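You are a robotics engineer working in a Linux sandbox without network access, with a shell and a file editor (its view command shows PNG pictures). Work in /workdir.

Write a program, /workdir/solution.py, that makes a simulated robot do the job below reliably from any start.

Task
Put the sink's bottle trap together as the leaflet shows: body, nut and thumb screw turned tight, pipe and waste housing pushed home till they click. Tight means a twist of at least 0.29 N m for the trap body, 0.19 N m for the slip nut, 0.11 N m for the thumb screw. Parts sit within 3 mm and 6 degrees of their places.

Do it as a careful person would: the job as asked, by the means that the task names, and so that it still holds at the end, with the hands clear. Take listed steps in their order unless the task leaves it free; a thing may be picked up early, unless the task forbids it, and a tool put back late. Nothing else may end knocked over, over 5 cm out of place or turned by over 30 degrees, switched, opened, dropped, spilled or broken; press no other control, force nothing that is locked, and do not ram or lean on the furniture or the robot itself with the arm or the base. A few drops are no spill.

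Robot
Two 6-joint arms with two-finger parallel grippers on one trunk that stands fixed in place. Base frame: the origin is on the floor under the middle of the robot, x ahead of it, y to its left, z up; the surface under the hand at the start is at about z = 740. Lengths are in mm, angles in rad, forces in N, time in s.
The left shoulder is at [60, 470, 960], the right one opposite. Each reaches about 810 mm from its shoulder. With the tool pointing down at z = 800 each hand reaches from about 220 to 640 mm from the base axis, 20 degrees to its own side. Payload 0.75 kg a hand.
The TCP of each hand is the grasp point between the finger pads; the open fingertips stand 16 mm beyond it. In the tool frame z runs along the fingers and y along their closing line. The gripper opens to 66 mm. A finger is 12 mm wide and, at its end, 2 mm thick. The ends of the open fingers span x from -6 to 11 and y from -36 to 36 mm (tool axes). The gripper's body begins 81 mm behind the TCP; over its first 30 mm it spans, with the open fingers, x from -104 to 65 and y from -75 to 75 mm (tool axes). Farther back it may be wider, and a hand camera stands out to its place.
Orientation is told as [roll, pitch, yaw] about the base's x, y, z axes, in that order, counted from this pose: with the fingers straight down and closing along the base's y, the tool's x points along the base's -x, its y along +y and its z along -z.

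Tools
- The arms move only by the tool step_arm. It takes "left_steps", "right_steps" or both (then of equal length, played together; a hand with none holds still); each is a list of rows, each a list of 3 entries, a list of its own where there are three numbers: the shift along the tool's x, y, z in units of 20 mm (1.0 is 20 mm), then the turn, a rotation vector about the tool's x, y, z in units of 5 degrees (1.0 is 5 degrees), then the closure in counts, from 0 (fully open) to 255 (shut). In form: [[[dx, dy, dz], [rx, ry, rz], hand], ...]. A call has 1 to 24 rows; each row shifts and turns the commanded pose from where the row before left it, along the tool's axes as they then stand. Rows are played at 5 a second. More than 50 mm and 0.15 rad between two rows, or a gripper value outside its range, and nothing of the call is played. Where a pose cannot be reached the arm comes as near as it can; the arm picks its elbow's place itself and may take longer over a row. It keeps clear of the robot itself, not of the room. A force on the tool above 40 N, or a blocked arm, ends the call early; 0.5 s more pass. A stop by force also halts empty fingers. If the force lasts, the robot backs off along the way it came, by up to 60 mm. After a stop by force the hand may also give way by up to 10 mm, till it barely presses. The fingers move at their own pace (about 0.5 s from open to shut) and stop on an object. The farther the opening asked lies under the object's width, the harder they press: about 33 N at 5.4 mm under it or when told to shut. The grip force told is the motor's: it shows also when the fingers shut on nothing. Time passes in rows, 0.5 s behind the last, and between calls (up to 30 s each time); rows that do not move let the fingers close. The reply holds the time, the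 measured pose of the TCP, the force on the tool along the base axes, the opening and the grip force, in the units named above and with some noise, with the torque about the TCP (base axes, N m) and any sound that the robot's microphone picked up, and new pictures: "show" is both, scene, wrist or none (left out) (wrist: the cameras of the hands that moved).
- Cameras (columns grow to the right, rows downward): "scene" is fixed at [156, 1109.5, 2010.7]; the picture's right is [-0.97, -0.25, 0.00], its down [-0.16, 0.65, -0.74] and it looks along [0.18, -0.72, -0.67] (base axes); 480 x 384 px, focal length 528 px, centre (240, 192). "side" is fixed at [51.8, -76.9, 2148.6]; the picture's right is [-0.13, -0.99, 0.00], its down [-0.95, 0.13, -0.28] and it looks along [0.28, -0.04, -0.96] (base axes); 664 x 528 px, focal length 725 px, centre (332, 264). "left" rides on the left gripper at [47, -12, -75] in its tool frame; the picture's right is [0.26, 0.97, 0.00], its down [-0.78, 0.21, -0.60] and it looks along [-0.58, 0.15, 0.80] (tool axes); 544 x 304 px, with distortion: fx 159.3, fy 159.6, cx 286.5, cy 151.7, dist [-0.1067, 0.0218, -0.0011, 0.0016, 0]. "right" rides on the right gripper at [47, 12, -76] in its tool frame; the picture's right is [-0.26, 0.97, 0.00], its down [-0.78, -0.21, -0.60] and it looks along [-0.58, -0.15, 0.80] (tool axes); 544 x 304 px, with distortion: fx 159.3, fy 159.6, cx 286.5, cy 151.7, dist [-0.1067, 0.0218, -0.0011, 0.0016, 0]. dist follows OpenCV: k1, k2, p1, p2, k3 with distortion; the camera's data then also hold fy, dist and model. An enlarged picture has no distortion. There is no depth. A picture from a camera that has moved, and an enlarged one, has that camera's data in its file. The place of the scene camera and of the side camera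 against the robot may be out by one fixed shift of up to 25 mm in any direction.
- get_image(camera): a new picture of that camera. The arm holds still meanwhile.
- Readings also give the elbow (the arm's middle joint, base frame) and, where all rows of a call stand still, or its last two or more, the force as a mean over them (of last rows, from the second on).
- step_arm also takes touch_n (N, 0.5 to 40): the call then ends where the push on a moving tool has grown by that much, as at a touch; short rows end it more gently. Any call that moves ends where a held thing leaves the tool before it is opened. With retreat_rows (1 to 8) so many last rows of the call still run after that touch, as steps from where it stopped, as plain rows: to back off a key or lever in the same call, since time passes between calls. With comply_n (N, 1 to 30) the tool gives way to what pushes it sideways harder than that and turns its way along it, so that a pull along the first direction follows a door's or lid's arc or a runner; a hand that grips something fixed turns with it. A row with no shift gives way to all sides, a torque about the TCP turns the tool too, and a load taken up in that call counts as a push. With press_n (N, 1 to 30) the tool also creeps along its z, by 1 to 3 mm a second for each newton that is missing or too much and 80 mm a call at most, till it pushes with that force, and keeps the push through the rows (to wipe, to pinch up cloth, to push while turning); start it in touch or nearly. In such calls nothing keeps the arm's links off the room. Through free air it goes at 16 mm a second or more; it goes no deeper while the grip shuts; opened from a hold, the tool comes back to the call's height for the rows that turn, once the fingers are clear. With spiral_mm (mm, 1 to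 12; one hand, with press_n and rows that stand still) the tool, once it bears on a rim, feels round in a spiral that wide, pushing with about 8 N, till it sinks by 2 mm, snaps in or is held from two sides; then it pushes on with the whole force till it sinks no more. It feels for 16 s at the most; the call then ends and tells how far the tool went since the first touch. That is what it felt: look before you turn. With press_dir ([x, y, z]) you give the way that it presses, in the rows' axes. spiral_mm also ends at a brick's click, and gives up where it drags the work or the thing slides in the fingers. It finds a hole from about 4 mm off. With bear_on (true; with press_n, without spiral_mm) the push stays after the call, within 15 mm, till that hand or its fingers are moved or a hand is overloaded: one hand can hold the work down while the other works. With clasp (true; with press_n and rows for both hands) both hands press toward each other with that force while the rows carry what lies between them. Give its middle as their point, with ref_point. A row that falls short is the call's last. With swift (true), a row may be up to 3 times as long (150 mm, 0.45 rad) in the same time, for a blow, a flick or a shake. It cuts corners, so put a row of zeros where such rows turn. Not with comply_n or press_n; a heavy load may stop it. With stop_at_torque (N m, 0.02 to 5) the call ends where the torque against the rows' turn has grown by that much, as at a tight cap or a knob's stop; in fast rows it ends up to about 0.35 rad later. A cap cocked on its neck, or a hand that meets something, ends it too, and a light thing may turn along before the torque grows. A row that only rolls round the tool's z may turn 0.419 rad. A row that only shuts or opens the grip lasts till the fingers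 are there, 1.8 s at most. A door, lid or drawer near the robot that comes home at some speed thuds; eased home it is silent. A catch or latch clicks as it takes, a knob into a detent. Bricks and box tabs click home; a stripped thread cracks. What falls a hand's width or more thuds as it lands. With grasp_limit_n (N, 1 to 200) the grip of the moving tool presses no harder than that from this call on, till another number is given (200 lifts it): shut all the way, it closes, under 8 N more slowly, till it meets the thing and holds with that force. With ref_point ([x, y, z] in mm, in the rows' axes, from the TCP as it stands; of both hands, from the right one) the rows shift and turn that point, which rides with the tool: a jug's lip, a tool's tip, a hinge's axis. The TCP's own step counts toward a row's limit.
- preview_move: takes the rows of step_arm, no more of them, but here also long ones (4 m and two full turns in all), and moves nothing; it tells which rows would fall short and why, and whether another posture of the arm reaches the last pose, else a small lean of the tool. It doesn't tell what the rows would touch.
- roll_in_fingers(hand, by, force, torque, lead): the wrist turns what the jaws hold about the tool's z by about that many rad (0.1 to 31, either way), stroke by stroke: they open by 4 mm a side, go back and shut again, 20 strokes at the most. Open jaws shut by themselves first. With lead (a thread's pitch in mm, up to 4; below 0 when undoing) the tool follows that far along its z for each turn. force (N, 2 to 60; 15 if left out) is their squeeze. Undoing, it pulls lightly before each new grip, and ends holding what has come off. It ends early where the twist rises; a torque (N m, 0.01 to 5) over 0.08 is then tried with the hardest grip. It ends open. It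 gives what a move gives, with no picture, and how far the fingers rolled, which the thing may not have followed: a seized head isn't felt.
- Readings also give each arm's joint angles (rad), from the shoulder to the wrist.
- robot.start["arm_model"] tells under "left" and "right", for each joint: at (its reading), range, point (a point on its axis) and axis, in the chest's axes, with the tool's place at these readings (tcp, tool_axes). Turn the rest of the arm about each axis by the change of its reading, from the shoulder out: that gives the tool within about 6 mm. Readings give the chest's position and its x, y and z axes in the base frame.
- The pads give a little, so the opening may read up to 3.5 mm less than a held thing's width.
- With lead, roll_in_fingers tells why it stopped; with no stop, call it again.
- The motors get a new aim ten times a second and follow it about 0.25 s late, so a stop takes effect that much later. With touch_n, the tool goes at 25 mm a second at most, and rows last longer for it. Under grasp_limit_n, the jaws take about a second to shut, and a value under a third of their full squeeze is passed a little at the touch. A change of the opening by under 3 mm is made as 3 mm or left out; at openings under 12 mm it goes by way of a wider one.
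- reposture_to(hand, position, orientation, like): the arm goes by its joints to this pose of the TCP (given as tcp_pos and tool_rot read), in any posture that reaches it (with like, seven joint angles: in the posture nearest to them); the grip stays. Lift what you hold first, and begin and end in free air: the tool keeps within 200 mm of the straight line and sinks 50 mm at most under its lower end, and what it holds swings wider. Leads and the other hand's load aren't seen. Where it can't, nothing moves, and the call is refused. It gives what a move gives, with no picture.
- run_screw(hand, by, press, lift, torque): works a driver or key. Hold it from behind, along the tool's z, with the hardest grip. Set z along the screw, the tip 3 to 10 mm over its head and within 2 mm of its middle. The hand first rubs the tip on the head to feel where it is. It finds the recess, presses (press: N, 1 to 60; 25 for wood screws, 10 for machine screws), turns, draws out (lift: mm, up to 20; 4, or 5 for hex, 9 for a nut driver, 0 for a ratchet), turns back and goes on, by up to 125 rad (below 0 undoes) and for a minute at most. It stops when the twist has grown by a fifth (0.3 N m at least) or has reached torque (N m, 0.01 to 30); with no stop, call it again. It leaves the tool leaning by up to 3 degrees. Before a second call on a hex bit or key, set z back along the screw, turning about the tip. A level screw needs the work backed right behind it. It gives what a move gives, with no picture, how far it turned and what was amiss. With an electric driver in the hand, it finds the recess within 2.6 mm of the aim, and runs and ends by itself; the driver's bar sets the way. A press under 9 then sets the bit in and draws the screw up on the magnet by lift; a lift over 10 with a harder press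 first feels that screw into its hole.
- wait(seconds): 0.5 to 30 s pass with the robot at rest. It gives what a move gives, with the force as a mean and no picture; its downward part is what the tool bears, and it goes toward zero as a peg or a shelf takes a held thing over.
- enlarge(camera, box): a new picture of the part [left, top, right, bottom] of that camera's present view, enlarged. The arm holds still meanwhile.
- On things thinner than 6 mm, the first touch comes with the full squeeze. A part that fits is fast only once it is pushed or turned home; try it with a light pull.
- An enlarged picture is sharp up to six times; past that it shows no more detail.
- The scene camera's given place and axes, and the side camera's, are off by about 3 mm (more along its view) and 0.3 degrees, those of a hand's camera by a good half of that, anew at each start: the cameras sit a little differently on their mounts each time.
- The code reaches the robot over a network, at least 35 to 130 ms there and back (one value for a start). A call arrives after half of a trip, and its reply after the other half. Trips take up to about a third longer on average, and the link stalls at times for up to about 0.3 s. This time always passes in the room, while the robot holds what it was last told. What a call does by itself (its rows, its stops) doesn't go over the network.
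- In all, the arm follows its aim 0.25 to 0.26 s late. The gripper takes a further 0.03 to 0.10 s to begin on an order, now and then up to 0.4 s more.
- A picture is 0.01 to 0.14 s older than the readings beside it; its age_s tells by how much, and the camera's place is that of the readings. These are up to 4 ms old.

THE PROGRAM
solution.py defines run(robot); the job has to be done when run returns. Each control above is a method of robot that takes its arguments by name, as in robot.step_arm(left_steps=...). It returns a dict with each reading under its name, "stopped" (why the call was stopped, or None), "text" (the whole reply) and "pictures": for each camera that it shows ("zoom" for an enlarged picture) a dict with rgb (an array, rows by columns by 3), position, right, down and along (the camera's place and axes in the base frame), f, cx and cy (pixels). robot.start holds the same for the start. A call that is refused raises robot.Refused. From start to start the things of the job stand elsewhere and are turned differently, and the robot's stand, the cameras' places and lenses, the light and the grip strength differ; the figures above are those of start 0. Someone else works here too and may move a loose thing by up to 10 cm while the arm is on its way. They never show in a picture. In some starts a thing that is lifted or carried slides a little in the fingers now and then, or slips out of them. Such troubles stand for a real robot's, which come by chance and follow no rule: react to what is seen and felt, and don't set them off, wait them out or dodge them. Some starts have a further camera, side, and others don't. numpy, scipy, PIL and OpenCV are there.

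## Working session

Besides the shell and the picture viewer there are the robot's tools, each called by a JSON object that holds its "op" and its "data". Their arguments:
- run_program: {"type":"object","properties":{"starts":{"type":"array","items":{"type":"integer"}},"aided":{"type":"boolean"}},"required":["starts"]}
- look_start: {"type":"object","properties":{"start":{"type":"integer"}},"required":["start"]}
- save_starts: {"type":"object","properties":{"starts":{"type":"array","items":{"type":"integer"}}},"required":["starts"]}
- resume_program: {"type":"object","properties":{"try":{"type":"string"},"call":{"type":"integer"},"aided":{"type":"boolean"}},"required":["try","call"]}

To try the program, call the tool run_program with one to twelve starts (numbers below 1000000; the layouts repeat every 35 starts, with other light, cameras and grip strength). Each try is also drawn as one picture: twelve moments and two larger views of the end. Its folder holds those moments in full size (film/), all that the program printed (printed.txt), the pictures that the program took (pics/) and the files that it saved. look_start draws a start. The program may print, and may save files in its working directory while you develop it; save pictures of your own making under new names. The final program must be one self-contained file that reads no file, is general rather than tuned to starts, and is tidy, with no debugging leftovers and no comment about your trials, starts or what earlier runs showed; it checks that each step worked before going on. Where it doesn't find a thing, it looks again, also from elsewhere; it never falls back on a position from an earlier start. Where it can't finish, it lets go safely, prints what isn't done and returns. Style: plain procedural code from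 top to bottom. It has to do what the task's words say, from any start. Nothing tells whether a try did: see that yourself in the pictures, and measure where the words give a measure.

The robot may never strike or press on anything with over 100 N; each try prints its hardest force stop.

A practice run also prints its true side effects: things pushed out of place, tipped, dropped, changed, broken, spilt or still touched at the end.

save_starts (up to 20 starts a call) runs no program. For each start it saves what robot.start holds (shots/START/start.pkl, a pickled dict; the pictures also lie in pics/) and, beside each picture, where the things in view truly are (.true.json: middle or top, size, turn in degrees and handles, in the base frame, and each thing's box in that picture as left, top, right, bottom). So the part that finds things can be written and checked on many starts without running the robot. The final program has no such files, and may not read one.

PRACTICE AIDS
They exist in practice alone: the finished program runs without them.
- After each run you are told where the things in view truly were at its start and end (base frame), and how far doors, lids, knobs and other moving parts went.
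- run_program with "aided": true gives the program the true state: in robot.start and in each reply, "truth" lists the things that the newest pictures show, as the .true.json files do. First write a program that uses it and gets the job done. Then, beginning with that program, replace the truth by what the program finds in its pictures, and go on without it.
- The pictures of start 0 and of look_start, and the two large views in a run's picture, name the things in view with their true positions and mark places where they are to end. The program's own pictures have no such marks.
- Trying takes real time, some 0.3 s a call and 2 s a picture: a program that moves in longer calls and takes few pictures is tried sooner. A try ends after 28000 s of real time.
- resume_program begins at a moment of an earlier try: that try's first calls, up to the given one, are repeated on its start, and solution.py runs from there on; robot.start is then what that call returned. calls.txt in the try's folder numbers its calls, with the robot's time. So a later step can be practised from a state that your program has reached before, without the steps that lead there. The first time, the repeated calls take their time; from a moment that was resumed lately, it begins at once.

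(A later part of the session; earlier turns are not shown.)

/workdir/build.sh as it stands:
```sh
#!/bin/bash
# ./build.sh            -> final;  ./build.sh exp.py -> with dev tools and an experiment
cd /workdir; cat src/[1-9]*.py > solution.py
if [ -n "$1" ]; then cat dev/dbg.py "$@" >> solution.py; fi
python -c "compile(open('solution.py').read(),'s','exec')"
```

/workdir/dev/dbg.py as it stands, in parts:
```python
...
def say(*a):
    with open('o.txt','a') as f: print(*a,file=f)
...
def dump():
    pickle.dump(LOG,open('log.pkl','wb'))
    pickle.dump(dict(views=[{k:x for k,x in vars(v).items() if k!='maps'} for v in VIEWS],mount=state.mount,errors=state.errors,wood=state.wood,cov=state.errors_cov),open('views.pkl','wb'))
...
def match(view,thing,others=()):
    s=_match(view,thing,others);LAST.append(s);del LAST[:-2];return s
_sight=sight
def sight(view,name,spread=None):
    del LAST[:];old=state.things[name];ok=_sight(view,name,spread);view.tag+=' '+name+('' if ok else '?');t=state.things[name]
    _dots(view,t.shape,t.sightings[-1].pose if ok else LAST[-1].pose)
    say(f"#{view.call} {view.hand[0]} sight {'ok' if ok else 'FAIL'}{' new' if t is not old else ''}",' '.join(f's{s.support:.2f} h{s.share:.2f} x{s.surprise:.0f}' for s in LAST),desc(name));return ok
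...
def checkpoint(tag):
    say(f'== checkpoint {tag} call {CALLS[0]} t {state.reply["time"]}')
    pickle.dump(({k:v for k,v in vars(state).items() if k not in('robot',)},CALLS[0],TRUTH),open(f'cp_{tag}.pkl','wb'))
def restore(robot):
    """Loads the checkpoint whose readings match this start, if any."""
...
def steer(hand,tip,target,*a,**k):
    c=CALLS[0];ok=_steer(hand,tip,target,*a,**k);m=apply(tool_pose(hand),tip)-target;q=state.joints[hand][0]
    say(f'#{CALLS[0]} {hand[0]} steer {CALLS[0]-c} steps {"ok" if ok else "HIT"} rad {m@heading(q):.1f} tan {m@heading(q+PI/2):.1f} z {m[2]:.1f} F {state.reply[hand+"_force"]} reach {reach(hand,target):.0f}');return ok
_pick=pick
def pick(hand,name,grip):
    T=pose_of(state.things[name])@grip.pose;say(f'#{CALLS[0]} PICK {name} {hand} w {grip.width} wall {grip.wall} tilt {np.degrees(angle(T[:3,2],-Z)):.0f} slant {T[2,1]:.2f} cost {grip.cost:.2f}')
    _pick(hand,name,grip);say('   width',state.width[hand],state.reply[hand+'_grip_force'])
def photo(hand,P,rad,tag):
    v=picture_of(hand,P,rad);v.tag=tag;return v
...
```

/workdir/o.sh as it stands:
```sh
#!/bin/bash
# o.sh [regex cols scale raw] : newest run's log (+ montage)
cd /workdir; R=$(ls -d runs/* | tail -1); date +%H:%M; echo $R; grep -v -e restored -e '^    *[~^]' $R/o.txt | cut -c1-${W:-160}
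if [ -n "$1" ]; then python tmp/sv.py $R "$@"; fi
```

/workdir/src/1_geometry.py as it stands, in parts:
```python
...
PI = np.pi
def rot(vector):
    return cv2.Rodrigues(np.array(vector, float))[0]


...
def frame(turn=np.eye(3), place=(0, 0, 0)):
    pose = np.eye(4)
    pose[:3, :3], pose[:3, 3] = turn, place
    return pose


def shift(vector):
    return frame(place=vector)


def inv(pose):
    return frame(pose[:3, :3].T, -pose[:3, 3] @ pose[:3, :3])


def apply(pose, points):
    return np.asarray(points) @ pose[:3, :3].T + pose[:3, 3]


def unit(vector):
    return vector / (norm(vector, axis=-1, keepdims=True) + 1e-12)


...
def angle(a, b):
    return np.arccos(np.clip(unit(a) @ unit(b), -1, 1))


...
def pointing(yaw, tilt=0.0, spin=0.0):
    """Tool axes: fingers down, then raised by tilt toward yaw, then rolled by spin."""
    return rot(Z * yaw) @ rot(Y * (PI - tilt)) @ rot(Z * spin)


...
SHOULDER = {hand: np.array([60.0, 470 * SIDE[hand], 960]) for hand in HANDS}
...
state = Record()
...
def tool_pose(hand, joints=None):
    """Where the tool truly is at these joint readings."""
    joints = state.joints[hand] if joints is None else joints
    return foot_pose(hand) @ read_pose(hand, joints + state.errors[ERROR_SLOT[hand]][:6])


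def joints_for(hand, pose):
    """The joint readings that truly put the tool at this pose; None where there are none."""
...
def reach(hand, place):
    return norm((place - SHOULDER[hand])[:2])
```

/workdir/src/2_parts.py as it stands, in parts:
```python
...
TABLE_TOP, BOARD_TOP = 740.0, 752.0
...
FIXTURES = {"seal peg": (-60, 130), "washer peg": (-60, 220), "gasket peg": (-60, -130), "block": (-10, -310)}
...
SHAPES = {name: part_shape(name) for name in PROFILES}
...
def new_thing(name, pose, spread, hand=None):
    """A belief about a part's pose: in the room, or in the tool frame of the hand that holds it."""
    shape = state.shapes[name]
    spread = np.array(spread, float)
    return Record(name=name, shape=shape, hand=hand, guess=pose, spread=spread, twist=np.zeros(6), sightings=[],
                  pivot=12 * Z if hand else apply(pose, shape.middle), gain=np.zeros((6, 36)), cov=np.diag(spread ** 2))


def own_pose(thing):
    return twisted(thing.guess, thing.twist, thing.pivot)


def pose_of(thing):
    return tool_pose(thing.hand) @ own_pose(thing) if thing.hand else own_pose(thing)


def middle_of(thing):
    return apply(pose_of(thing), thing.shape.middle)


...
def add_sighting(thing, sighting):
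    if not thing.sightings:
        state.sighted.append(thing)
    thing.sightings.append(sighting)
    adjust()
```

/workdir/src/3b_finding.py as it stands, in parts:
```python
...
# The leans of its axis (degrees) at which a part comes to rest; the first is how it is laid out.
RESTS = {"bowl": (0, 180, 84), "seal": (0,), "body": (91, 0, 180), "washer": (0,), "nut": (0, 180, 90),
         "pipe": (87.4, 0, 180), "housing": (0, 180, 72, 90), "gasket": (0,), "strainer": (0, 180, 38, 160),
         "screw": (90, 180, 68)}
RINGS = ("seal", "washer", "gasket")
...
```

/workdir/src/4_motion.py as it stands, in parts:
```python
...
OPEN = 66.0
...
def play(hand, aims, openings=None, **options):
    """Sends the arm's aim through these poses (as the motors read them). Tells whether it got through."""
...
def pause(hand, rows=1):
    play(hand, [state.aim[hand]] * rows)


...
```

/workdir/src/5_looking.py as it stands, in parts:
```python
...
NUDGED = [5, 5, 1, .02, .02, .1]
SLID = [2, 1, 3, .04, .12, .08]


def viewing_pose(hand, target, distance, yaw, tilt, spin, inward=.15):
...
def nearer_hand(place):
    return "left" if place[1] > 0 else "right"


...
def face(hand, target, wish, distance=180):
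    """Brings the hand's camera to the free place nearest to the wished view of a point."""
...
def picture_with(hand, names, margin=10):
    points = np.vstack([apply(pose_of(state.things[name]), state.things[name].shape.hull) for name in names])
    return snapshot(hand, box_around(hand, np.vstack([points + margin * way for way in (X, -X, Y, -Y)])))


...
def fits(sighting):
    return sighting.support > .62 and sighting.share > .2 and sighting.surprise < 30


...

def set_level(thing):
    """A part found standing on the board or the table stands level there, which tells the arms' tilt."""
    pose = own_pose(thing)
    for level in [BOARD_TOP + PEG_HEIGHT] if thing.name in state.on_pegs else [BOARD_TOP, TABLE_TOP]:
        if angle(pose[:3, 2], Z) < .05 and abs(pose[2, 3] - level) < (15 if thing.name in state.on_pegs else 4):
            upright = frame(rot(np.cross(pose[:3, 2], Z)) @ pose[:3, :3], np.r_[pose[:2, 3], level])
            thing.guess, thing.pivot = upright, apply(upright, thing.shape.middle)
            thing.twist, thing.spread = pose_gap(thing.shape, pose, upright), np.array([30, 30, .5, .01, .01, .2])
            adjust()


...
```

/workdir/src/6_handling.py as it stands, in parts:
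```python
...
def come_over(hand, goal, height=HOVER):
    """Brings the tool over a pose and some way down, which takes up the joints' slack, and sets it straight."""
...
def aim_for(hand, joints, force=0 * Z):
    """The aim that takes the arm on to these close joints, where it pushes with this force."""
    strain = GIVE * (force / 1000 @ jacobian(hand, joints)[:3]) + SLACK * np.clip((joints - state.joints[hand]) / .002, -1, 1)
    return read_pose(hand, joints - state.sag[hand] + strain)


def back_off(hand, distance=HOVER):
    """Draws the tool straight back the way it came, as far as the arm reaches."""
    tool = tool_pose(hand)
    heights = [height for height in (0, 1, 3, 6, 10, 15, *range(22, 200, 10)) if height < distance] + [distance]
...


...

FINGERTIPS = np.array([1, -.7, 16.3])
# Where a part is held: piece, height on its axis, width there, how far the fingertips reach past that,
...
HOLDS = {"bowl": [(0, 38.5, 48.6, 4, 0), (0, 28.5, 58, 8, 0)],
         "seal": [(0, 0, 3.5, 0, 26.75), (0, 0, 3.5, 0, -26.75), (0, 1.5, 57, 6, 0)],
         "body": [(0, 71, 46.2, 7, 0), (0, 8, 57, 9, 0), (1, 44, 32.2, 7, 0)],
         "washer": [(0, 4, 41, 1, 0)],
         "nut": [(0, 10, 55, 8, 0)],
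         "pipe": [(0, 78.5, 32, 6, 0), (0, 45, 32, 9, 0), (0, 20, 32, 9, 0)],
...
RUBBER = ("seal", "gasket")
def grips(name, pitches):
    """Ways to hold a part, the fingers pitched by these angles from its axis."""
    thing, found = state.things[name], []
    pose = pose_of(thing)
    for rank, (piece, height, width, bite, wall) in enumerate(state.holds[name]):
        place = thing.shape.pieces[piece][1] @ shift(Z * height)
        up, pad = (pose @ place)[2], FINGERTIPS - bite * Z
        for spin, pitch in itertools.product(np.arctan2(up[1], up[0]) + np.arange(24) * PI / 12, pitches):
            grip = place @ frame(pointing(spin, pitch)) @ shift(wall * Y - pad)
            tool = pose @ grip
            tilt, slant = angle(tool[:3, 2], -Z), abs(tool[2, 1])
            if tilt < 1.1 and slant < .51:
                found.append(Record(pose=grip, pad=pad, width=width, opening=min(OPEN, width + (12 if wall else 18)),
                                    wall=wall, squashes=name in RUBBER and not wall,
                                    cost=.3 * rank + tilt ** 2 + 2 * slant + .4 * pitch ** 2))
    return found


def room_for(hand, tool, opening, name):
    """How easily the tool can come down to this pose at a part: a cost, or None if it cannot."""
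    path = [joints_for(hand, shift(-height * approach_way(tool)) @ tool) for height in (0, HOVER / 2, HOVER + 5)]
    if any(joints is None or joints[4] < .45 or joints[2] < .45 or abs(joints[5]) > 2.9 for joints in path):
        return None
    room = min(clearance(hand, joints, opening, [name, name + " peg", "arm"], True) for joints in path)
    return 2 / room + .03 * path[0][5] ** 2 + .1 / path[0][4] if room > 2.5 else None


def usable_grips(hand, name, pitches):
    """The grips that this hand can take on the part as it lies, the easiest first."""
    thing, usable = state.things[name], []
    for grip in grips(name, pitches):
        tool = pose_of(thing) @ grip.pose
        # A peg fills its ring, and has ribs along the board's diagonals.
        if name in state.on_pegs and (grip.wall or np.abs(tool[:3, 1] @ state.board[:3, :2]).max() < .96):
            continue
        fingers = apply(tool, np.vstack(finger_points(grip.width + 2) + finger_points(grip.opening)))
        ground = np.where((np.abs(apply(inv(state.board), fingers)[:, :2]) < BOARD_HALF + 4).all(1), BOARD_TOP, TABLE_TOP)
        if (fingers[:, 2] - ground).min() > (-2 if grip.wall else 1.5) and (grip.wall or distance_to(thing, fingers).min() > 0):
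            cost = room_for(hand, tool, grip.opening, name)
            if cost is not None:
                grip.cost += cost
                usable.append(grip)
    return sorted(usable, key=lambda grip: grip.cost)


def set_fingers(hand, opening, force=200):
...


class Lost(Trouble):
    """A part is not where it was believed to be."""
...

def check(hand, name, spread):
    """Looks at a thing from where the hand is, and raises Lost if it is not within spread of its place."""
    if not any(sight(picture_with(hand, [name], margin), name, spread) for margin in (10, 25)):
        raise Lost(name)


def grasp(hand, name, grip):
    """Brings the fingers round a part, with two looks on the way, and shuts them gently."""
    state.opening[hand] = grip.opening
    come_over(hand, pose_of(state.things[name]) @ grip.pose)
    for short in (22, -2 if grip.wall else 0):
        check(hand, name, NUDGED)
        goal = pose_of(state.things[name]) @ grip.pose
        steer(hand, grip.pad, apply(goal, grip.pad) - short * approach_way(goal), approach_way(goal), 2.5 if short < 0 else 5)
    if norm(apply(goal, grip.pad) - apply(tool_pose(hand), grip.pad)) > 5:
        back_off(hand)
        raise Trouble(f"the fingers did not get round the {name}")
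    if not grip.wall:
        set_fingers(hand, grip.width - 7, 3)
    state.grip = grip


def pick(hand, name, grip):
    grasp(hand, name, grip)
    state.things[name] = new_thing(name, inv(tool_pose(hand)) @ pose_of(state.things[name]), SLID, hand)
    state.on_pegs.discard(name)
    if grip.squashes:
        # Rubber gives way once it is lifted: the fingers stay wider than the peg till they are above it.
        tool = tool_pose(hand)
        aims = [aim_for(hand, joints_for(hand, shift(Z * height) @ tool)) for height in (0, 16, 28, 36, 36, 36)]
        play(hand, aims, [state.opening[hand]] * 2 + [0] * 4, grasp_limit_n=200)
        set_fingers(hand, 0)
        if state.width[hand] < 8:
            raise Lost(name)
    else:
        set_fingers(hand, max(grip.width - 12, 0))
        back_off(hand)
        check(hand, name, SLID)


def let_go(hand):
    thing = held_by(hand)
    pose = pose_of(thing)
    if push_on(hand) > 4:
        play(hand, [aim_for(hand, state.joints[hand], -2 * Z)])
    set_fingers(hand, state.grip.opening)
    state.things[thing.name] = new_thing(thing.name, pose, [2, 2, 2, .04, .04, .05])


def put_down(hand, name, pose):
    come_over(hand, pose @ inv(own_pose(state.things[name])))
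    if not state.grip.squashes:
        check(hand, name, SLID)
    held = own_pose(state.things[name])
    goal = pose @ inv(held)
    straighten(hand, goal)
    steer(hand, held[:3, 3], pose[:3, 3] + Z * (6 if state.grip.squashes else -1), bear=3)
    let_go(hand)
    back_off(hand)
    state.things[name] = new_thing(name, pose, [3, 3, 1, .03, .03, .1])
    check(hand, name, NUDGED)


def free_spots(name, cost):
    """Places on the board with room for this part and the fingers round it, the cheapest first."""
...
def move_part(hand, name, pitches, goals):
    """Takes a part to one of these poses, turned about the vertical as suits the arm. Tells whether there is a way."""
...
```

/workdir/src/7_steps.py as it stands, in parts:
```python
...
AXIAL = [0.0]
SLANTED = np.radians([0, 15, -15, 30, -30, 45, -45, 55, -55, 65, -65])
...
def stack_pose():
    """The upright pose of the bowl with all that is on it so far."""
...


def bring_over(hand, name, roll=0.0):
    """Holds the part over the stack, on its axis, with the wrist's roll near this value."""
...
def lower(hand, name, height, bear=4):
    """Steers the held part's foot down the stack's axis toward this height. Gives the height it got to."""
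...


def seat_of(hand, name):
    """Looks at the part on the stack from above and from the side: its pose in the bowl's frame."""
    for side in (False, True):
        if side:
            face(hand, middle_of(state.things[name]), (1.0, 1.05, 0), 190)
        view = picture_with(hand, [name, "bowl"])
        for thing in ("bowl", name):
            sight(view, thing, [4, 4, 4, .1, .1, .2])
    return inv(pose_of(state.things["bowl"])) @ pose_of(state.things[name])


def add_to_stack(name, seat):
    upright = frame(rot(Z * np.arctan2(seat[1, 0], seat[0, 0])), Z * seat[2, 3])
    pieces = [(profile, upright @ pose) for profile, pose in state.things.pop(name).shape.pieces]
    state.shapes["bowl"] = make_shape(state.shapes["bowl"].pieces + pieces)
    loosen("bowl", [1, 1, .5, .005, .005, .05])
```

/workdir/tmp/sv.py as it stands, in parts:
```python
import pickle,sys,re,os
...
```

View /workdir/tmp/m1.png

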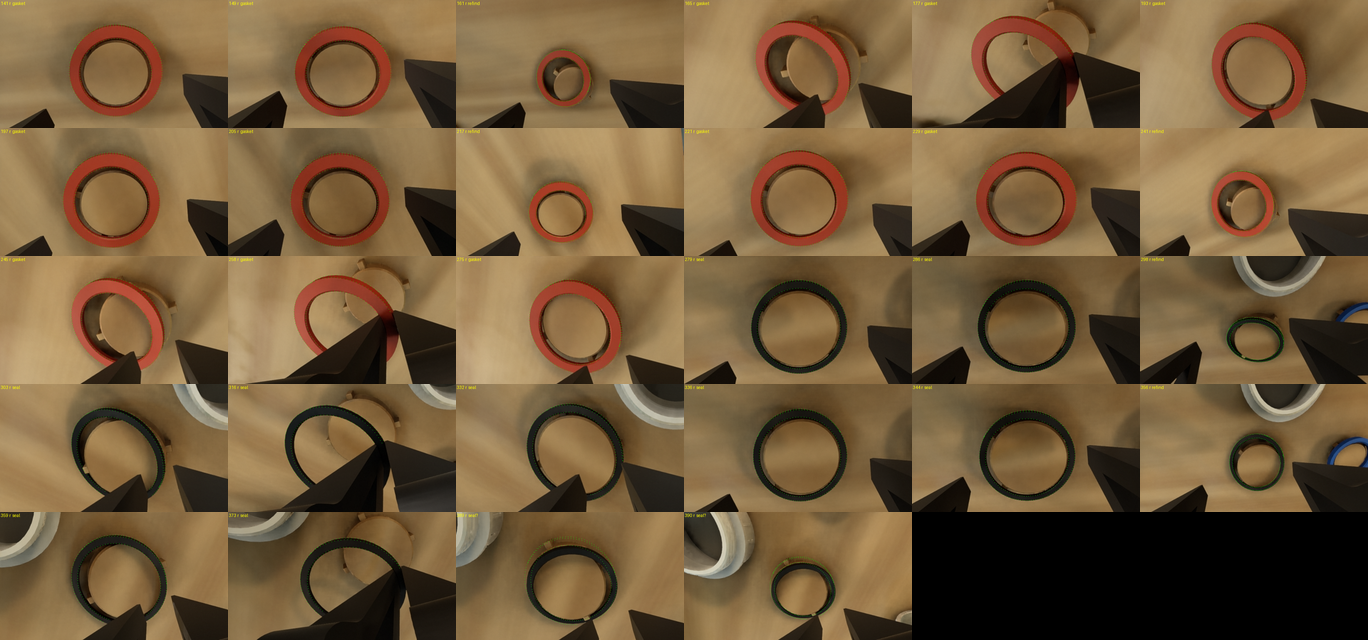

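```bash
cd /workdir; python - <<'E'
p='src/5_looking.py';s=open(p).read()
a=s.index('def sight(');b=s.index('def set_level(')
s=s[:a]+'''def sight(view, name, spread=None, guesses=()):
    """Tells whether the picture shows the thing where it is believed, or within spread of that or of a guess.
    Keeps what it shows."""
    thing = state.things[name]
    others = [other for other in state.things.values() if other is not thing]
    sighting = match(view, thing, others)
    for pose in [own_pose(thing), *guesses] if spread is not None else ():
        moved = new_thing(name, pose, spread, thing.hand)
        second = match(view, moved, others)
        if fits(second) and (not fits(sighting) or second.support > sighting.support + .03):
            thing, sighting = moved, second
    if fits(sighting):
        state.things[name] = thing
        add_sighting(thing, sighting)
    return fits(sighting)


def askew(pose, lean, offset):
    """The pose shifted by offset and tipped by lean toward each of eight sides."""
    return [pose @ frame(rot(lean * np.cross(Z, way)), offset * way) for way in map(heading, np.arange(8) * PI / 4)]


'''+s[b:]
open(p,'w').write(s)
p='src/3b_finding.py';s=open(p).read()
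s=s.replace('"seal": (0,)','"seal": (0, 18)').replace('"gasket": (0,)','"gasket": (0, 18)').replace('"washer": (0,)','"washer": (0, 23)')
open(p,'w').write(s)

p='src/6_handling.py';s=open(p).read()
s=s.replace("FINGERTIPS = np.array([1, -.7, 16.3])","FINGERTIPS = np.array([2.5, -.7, 16.3])")
s=s.replace('''            grip = place @ frame(pointing(spin, pitch)) @ shift(wall * Y - pad)
            tool = pose @ grip
''','''            grip = place @ frame(pointing(spin, pitch)) @ shift(wall * Y)
            if wall:  # A leaning ring is taken at its high side, the fingers leaning half as much.
                if (pose @ grip)[2, 3] - up[3] < abs(wall) * norm(up[:2]) - 1.2:
                    continue
                grip = grip @ frame(rot(X * (pose @ grip)[2, 1] / 2))
            grip = grip @ shift(-pad)
            tool = pose @ grip
''')
s=s.replace('''opening=min(OPEN, width + (12 if wall else 18)),
                                    wall=wall, squashes=name in RUBBER and not wall,
                                    cost=''','''opening=min(OPEN, width + (10 if wall else 18)),
                                    wall=wall, cost=''')
s=s.replace('''        if name in state.on_pegs and (grip.wall or np.abs(tool[:3, 1] @ state.board[:3, :2]).max() < .96):
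            continue
''','''        if on_peg(name) and np.abs(tool[:3, 1] @ state.board[:3, :2]).max() < .96:
            continue
        if name in RUBBER and on_peg(name) == bool(grip.wall):
            continue
''')
s=s.replace('''def usable_grips(''','''def on_peg(name):
    pose = pose_of(state.things[name])
    return name in RINGS and angle(pose[:3, 2], Z) < .15 and 5 < pose[2, 3] - BOARD_TOP < 16


def usable_grips(''')
s=s.replace('''def check(hand, name, spread):''','''def check(hand, name, spread, guesses=()):''').replace("name, spread) for margin in (10, 25))","name, spread, guesses) for margin in (10, 25))")
s=s.replace("for short in (22, -2 if grip.wall else 0):","for short in (22, -1.2 if grip.wall else 0):")
a=s.index('def pick(');b=s.index('def let_go(')
s=s[:a]+'''def pick(hand, name, grip):
    grasp(hand, name, grip)
    set_fingers(hand, max(grip.width - 12, 0))
    spread = PINCHED if grip.wall else SLID
    state.things[name] = new_thing(name, inv(tool_pose(hand)) @ pose_of(state.things[name]), spread, hand)
    state.on_pegs.discard(name)
    back_off(hand)
    check(hand, name, spread)


def unseat(hand, name, grip):
    """Sets a rubber ring half off its peg, where its wall can be reached. Held from outside it would squash."""
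    grasp(hand, name, grip)
    tool, seat = tool_pose(hand), pose_of(state.things[name])
    way = unit(np.cross(tool[:3, 1], Z))
    way *= np.sign(way @ (SHOULDER[hand] - tool[:3, 3]))
    path = [joints_for(hand, shift(lift * Z + aside * way) @ tool) for lift, aside in ((0, 1), (5, 3), (9, 8), (10, 13))]
    state.opening[hand] = grip.width - 12
    play(hand, [aim_for(hand, joints) for joints in path if joints is not None], grasp_limit_n=9)
    set_fingers(hand, OPEN)
    back_off(hand)
    state.on_pegs.discard(name)
    state.things[name] = new_thing(name, shift(4 * way) @ seat, NUDGED)
    check(hand, name, [5, 5, 2, .08, .08, .1], askew(shift(-2 * Z) @ seat, .3, 8))


'''+s[b:]
s=s.replace('''    if not state.grip.squashes:
        check(hand, name, SLID)
''','''    check(hand, name, SLID)
''').replace("pose[:3, 3] + Z * (6 if state.grip.squashes else -1)","pose[:3, 3] - Z")
open(p,'w').write(s)
p='src/5_looking.py';s=open(p).read()
s=s.replace("SLID = [2, 1, 3, .04, .12, .08]\n","SLID = [2, 1, 3, .04, .12, .08]\nPINCHED = [2, 2, 3, .15, .15, .1]\n")
open(p,'w').write(s)
p='dev/dbg.py';s=open(p).read()
s=s.replace("def sight(view,name,spread=None):","def sight(view,name,spread=None,guesses=()):").replace("ok=_sight(view,name,spread)","ok=_sight(view,name,spread,guesses);LAST[1:]=sorted(LAST[1:],key=lambda s:s.support)[-1:]").replace("del LAST[:-2];","del LAST[:-30];")
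open(p,'w').write(s)
E
cat > dev/e2.py <<'E'
def run(robot):
    try:
        restore(robot);hand='right';name='seal';state.holds=dict(HOLDS)
        for n in FIXTURES: state.things[n].shape=state.shapes[n]=SHAPES[n]
        while on_peg(name): unseat(hand,name,usable_grips(hand,name,AXIAL)[0])
        pick(hand,name,usable_grips(hand,name,AXIAL)[0])
        bring_over(hand,name)
        say('height',lower(hand,name,41,2.5));photo(hand,middle_of(state.things[name]),45,'low')
        let_go(hand);back_off(hand);state.things[name]=new_thing(name,stack_pose()@shift(Z*30),[1,1,5,.1,.1,.1]);seat=seat_of(hand,name);say(S(seat));add_to_stack(name,seat)
        pause(hand);checkpoint('seal')
        name='body';hand=nearer_hand(middle_of(state.things[name]));P=middle_of(state.things[name])
        spots=free_spots(name,lambda p:3*max(0,reach(hand,p)-500)+.2*norm(p-P))
        say(spots[0],move_part(hand,name,SLANTED,[shift(p) for p in spots]))
        pause(hand);checkpoint('bodyup')
    except Exception: say(traceback.format_exc());print('EXC')
    finally: dump()
E
./build.sh dev/e2.py
```

```text
(no output)
```

{"op": "resume_program", "data": {"try": "017_start0", "call": 137}}

```text
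start 0: the program ran to its end; ended at 319 s after 66 calls; force stops 0; side effects: none; picture: runs/035_start0/film.png
truly, at the start (base frame, mm): trap bowl middle [441.0, -137.0, 773.0], turned -108.0 degrees; bowl seal middle [396.0, -16.0, 763.0], turned -90.0 degrees; pipe washer middle [396.0, 74.0, 765.0], turned -90.0 degrees; waste gasket middle [397.0, -276.0, 764.0], turned -90.0 degrees; waste strainer middle [350.0, -445.0, 758.0], turned -138.0 degrees; trap body middle [540.0, -26.0, 777.0], turned 26.0 degrees; slip nut middle [563.0, 165.0, 761.0], turned 123.0 degrees; inlet pipe middle [547.0, -156.0, 770.0], turned 149.0 degrees; waste housing middle [552.0, -381.0, 771.0], turned 104.0 degrees; thumb screw middle [532.0, -473.0, 764.0], turned -20.0 degrees; trap board middle [456.0, -146.0, 754.0], turned -90.0 degrees
truly, at the end (base frame, mm): trap bowl middle [325.0, -5.0, 773.0], turned -126.0 degrees; bowl seal middle [325.0, -5.0, 790.0], turned -31.0 degrees; pipe washer middle [388.0, 68.0, 765.0], turned -89.0 degrees; waste gasket middle [393.0, -282.0, 764.0], turned -89.0 degrees; waste strainer middle [348.0, -450.0, 758.0], turned -137.0 degrees; trap body middle [534.0, -29.0, 777.0], turned 26.0 degrees; slip nut middle [554.0, 162.0, 761.0], turned 124.0 degrees; inlet pipe middle [542.0, -160.0, 770.0], turned 150.0 degrees; waste housing middle [549.0, -384.0, 771.0], turned 104.0 degrees; thumb screw middle [531.0, -476.0, 764.0], turned -19.0 degrees; trap board middle [451.0, -151.0, 754.0], turned -89.0 degrees
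EXC
```

```bash
/workdir/o.sh . 5 .5
```

```text
09:15
runs/035_start0
#142 r sight ok s0.81 h1.00 x0 s0.81 h1.00 x0 seal at [394.3 -17.7 761.6] tilt 0.1
#148 r steer 6 steps ok rad 1.3 tan -0.8 z 0.1 F [3.8, 4.7, 1.5] reach 562
#149 r sight ok s0.80 h1.00 x0 s0.81 h1.00 x0 seal at [394.3 -17.7 761.7] tilt 0.1
#156 r steer 7 steps ok rad -1.9 tan -0.5 z -1.7 F [-4.4, -7.1, 2.6] reach 562
#161 r sight ok new s0.48 h0.95 x56 s0.84 h0.96 x18 seal at [394.4 -21.4 761.5] tilt 19.0
#161 PICK seal right w 3.5 wall 26.75 tilt 13 slant 0.15 cost 0.49
#166 r sight ok s0.83 h0.81 x4 s0.83 h0.81 x0 seal at [394.  -21.3 762. ] tilt 19.3
#172 r steer 6 steps ok rad -0.5 tan 0.4 z 0.4 F [-4.0, -6.0, 1.7] reach 574
#173 r sight ok s0.82 h0.79 x1 s0.82 h0.79 x0 seal at [394.  -21.3 761.9] tilt 19.3
#180 r steer 7 steps ok rad -0.0 tan 1.0 z -1.0 F [-11.7, -14.5, 1.4] reach 576
#183 r sight ok s0.81 h0.57 x1 s0.81 h0.57 x1 seal at [386.4 -35.2 806.5] tilt 15.5 in hand [  3.7 -27.2  17.1] axis [  0.   -3.1 -57.2]
   width 2.8 33.1
#187 r sight ok s0.80 h0.57 x0 s0.80 h0.57 x0 seal at [322.9   2.6 826.6] tilt 0.4 in hand [  3.8 -27.2  16.9] axis [ -0.1  -3.  -57.2]
#187 r sight ok new s0.40 h0.74 x12 s0.78 h0.83 x3 bowl at [316.9  -3.5 753.2] tilt 0.2
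#197 r steer 10 steps ok rad 0.5 tan 0.9 z 0.2 F [0.1, 0.7, 3.3] reach 533
height 41.18176886790293
#201 r sight ok new s0.42 h0.82 x18 s0.72 h0.80 x3 bowl at [322.9  -5.6 753.2] tilt 0.2
#201 r sight ok s0.80 h0.88 x18 s0.80 h0.88 x9 seal at [319.1  -4.3 789.7] tilt 12.9
#203 r sight ok s0.78 h0.85 x2 s0.78 h0.85 x0 bowl at [319.   -4.6 752.7] tilt 0.2
#203 r sight ok s0.81 h0.68 x1 s0.81 h0.68 x0 seal at [319.1  -4.3 789.4] tilt 13.2
Traceback (most recent call last):
  File "solution.py", line 1572, in run
    let_go(hand);back_off(hand);state.things[name]=new_thing(name,stack_pose()@shift(Z*30),[1,1,5,.1,.1,.1]);seat=seat_of(hand,name);say(S(seat));add_to_stack(n
NameError: name 'S' is not defined
```

View /workdir/tmp/m1.png

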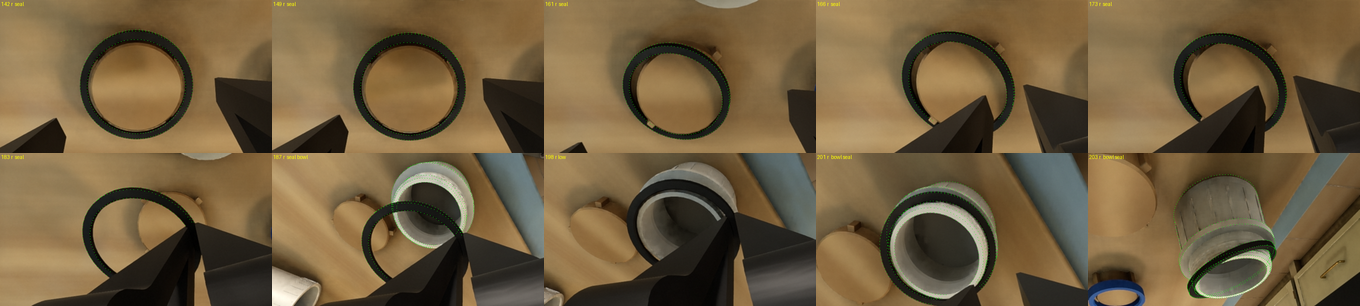

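```bash
cd /workdir; python - <<'E'
p='src/2_parts.py';s=open(p).read()
s=s.replace('''        state.sighted.append(thing)
    thing.sightings''','''        state.sighted.append(thing)
        if not thing.hand:  # Where on the table a part was expected tells nothing about the arms.
            thing.spread[:2] = 30
    thing.sightings''')
open(p,'w').write(s)
p='src/6_handling.py';s=open(p).read()
s=s.replace("((0, 1), (5, 3), (9, 8), (10, 13))","((0, 0), (7, 0), (10, 6), (11, 13))")
open(p,'w').write(s)
p='src/7_steps.py';s=open(p).read()
a=s.index('def seat_of(');b=s.index('def add_to_stack(')
s=s[:a]+'''def seat_of(hand, name, height):
    """Looks at a part left on the stack, from above and from the side: its pose in the bowl's frame."""
    for side in (False, True):
        if side:
            face(hand, middle_of(state.things[name]), (1.0, 1.05, 0), 190)
        view = picture_with(hand, [name, "bowl"])
        sight(view, "bowl", NUDGED)
        seat = stack_pose() @ shift(Z * height)
        guesses = [seat] + askew(seat @ shift(4 * Z), .18, 1) if name in RINGS and not side else []
        if not sight(view, name, [3, 3, 3, .06, .06, .2], guesses):
            raise Lost(name)
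    return inv(stack_pose()) @ pose_of(state.things[name])


def press_down(hand, name, height, opening):
    """Presses a ring home with both fingertips, one of them on its high side."""
    lean = pose_of(state.things[name])[:3, 2]
    tools = [shift(stack_pose()[:3, 3] + Z * height) @ frame(pointing(np.arctan2(lean[1], lean[0]) + turn)) @ shift(-FINGERTIPS)
             for turn in (PI / 2, -PI / 2)]
    state.opening[hand] = opening
    come_over(hand, min(tools, key=lambda tool: room_for(hand, tool, opening, name, "bowl") or np.inf))
    check(hand, "bowl", NUDGED)
    steer(hand, FINGERTIPS, apply(stack_pose(), Z * (height - 2)), bear=9, narrow=25)
    back_off(hand)


'''+s[b:]
open(p,'w').write(s)
p='src/6_handling.py';s=open(p).read()
s=s.replace("def room_for(hand, tool, opening, name):","def room_for(hand, tool, opening, *names):").replace('[name, name + " peg", "arm"]','[*names, names[0] + " peg", "arm"]')
open(p,'w').write(s)
E
cat >> dev/dbg.py <<'E'
def S(seat): return f'seat {seat[:3,3].round(1)} tilt {np.degrees(angle(seat[:3,2],Z)):.1f}'
E
cat > dev/e2.py <<'E'
def run(robot):
    try:
        restore(robot);hand='right';name='seal';state.holds=dict(HOLDS)
        for n in FIXTURES: state.things[n].shape=state.shapes[n]=SHAPES[n]
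        while on_peg(name): unseat(hand,name,usable_grips(hand,name,AXIAL)[0])
        pick(hand,name,usable_grips(hand,name,AXIAL)[0])
        pause(hand);checkpoint('sealheld')
        bring_over(hand,name)
        say('height',lower(hand,name,44.5+max(0,FINGERTIPS[2]-own_pose(state.things[name])[2,3]),2.5));photo(hand,middle_of(state.things[name]),45,'low')
        let_go(hand);back_off(hand);seat=seat_of(hand,name,30);say(S(seat))
        if seat[2,3]>31.5: press_down(hand,name,33,49.5);seat=seat_of(hand,name,30);say(S(seat))
        add_to_stack(name,seat)
        pause(hand);checkpoint('seal')
        name='body';hand=nearer_hand(middle_of(state.things[name]));P=middle_of(state.things[name])
        spots=free_spots(name,lambda p:3*max(0,reach(hand,p)-500)+.2*norm(p-P))
        say(spots[0],move_part(hand,name,SLANTED,[shift(p) for p in spots]))
        pause(hand);checkpoint('bodyup')
    except Exception: say(traceback.format_exc());print('EXC')
    finally: dump()
E
./build.sh dev/e2.py
```

```text
(no output)
```

{"op": "resume_program", "data": {"try": "017_start0", "call": 137}}

```text
start 0: the program ran to its end; ended at 398 s after 128 calls; force stops 0; side effects: none; picture: runs/036_start0/film.png
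truly, at the start (base frame, mm): trap bowl middle [441.0, -137.0, 773.0], turned -108.0 degrees; bowl seal middle [396.0, -16.0, 763.0], turned -90.0 degrees; pipe washer middle [396.0, 74.0, 765.0], turned -90.0 degrees; waste gasket middle [397.0, -276.0, 764.0], turned -90.0 degrees; waste strainer middle [350.0, -445.0, 758.0], turned -138.0 degrees; trap body middle [540.0, -26.0, 777.0], turned 26.0 degrees; slip nut middle [563.0, 165.0, 761.0], turned 123.0 degrees; inlet pipe middle [547.0, -156.0, 770.0], turned 149.0 degrees; waste housing middle [552.0, -381.0, 771.0], turned 104.0 degrees; thumb screw middle [532.0, -473.0, 764.0], turned -20.0 degrees; trap board middle [456.0, -146.0, 754.0], turned -90.0 degrees
truly, at the end (base frame, mm): trap bowl middle [319.0, -2.0, 773.0], turned -127.0 degrees; bowl seal middle [319.0, -2.0, 791.0], turned -27.0 degrees; pipe washer middle [386.0, 67.0, 765.0], turned -89.0 degrees; waste gasket middle [392.0, -283.0, 764.0], turned -89.0 degrees; waste strainer middle [348.0, -452.0, 758.0], turned -137.0 degrees; trap body middle [438.0, -135.0, 791.0], turned 0.0 degrees; slip nut middle [552.0, 161.0, 761.0], turned 124.0 degrees; inlet pipe middle [541.0, -161.0, 770.0], turned 150.0 degrees; waste housing middle [549.0, -385.0, 771.0], turned 105.0 degrees; thumb screw middle [531.0, -476.0, 764.0], turned -19.0 degrees; trap board middle [450.0, -152.0, 754.0], turned -89.0 degrees; trap leaflet middle [819.0, 33.0, 873.0], turned -102.0 degrees
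```

```bash
/workdir/o.sh . 5 .5
```

```text
09:20
runs/036_start0
#141 r sight ok s0.82 h1.00 x1 s0.82 h1.00 x0 seal at [394.3 -17.7 761.6] tilt 0.1
#148 r steer 7 steps ok rad -0.5 tan 0.6 z -0.9 F [1.9, 2.2, 2.2] reach 562
#149 r sight ok s0.80 h1.00 x0 s0.80 h1.00 x0 seal at [394.3 -17.7 761.7] tilt 0.2
#156 r steer 7 steps ok rad -0.0 tan 0.7 z 0.4 F [-1.0, -1.5, 3.3] reach 562
#161 r sight ok new s0.62 h0.56 x46 s0.83 h1.00 x9 seal at [396.2 -21.4 761.3] tilt 19.0
#161 PICK seal right w 3.5 wall 26.75 tilt 13 slant 0.15 cost 0.49
#165 r sight ok s0.82 h0.76 x7 s0.82 h0.76 x0 seal at [395.9 -21.2 761.6] tilt 19.2
#173 r steer 8 steps ok rad 1.4 tan 1.5 z -0.4 F [2.3, 2.7, 2.2] reach 575
#174 r sight ok s0.82 h0.78 x1 s0.82 h0.78 x0 seal at [395.8 -21.2 761.4] tilt 19.4
#182 r steer 8 steps ok rad -0.3 tan -0.3 z -1.7 F [-11.0, -14.7, 1.0] reach 578
#185 r sight ok s0.81 h0.57 x0 s0.81 h0.57 x0 seal at [384.2 -38.2 800. ] tilt 17.0 in hand [  3.5 -27.3  16.5] axis [ -1.   -3.9 -57.2]
   width 2.8 33.1
== checkpoint sealheld call 186 t 297.7
#190 r sight ok s0.80 h0.57 x0 s0.80 h0.58 x0 seal at [321.7   2.9 826.4] tilt 0.8 in hand [  3.5 -27.3  16.4] axis [ -1.1  -3.5 -57.2]
#190 r sight ok new s0.39 h0.72 x2 s0.78 h0.87 x5 bowl at [315.   -5.8 753.1] tilt 0.2
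#202 r steer 10 steps ok rad 0.4 tan 0.7 z 0.1 F [1.2, 0.4, 3.0] reach 530
height 44.58428037187532
#206 r sight ok s0.70 h0.85 x0 s0.70 h0.85 x0 bowl at [315.   -5.7 753.2] tilt 0.1
#206 r sight ok new s0.67 h0.85 x19 s0.83 h0.93 x6 seal at [314.2  -6.2 791. ] tilt 12.1
#208 r sight ok s0.76 h0.87 x3 s0.76 h0.87 x0 bowl at [315.   -5.7 752.9] tilt 0.4
#208 r sight ok s0.80 h0.82 x4 s0.80 h0.82 x1 seal at [314.6  -6.1 790. ] tilt 14.2
seat [-0.2 -0.5 37. ] tilt 14.2
#212 r sight ok s0.74 h0.77 x0 s0.74 h0.76 x0 bowl at [315.   -5.7 753. ] tilt 0.3
#220 r steer 8 steps HIT rad 7.6 tan -4.7 z 11.6 F [5.5, 6.1, 14.4] reach 530
#222 r sight ok new s0.55 h0.52 x34 s0.67 h0.56 x1 bowl at [317.6  -3.4 753.3] tilt 0.4
#222 r sight ok new s0.35 h0.56 x16 s0.82 h0.88 x29 seal at [317.4  -3.1 788.9] tilt 12.8
#224 r sight ok s0.77 h0.91 x0 s0.77 h0.91 x0 bowl at [317.6  -3.4 753.1] tilt 0.4
#224 r sight ok s0.80 h0.78 x2 s0.80 h0.78 x0 seal at [317.4  -3.3 790. ] tilt 12.2
seat [-0.2 -0.  36.9] tilt 12.2
== checkpoint seal call 225 t 344.7
#225 PICK body right w 46.2 wall 0 tilt 30 slant 0.26 cost 1.52
#230 r sight ok new s0.32 h1.00 x3 s0.82 h1.00 x4 body at [503.6  -1.6 781.3] tilt 91.1
#231 r steer 1 steps ok rad -7.3 tan -0.4 z -3.8 F [-2.6, -0.6, -4.1] reach 618
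#232 r sight ok s0.82 h0.97 x0 s0.82 h0.97 x0 body at [503.6  -1.6 781.3] tilt 91.1
#243 r steer 11 steps ok rad 0.5 tan -0.3 z -0.2 F [-9.9, -6.9, 2.2] reach 623
#247 r sight ok s0.80 h0.82 x2 s0.80 h0.82 x2 body at [484.2 -11.2 829.7] tilt 92.3 in hand [68.4 -2.2 39.1] axis [-52.6   0.9 -22.7]
   width 45.2 31.9
#251 r sight ok s0.78 h0.81 x0 s0.78 h0.81 x0 body at [ 425.  -136.1  795.8] tilt 0.6 in hand [68.4 -2.2 39. ] axis [-52.6   0.9 -22.7]
#261 r steer 9 steps ok rad -0.4 tan -0.1 z 0.6 F [-6.3, -11.8, 3.0] reach 496
#264 r sight ok s0.81 h0.53 x1 s0.81 h0.53 x1 body at [ 423.4 -136.3  752.7] tilt 0.1
[ 424.02 -133.39  752.  ] True
== checkpoint bodyup call 265 t 398.2
```

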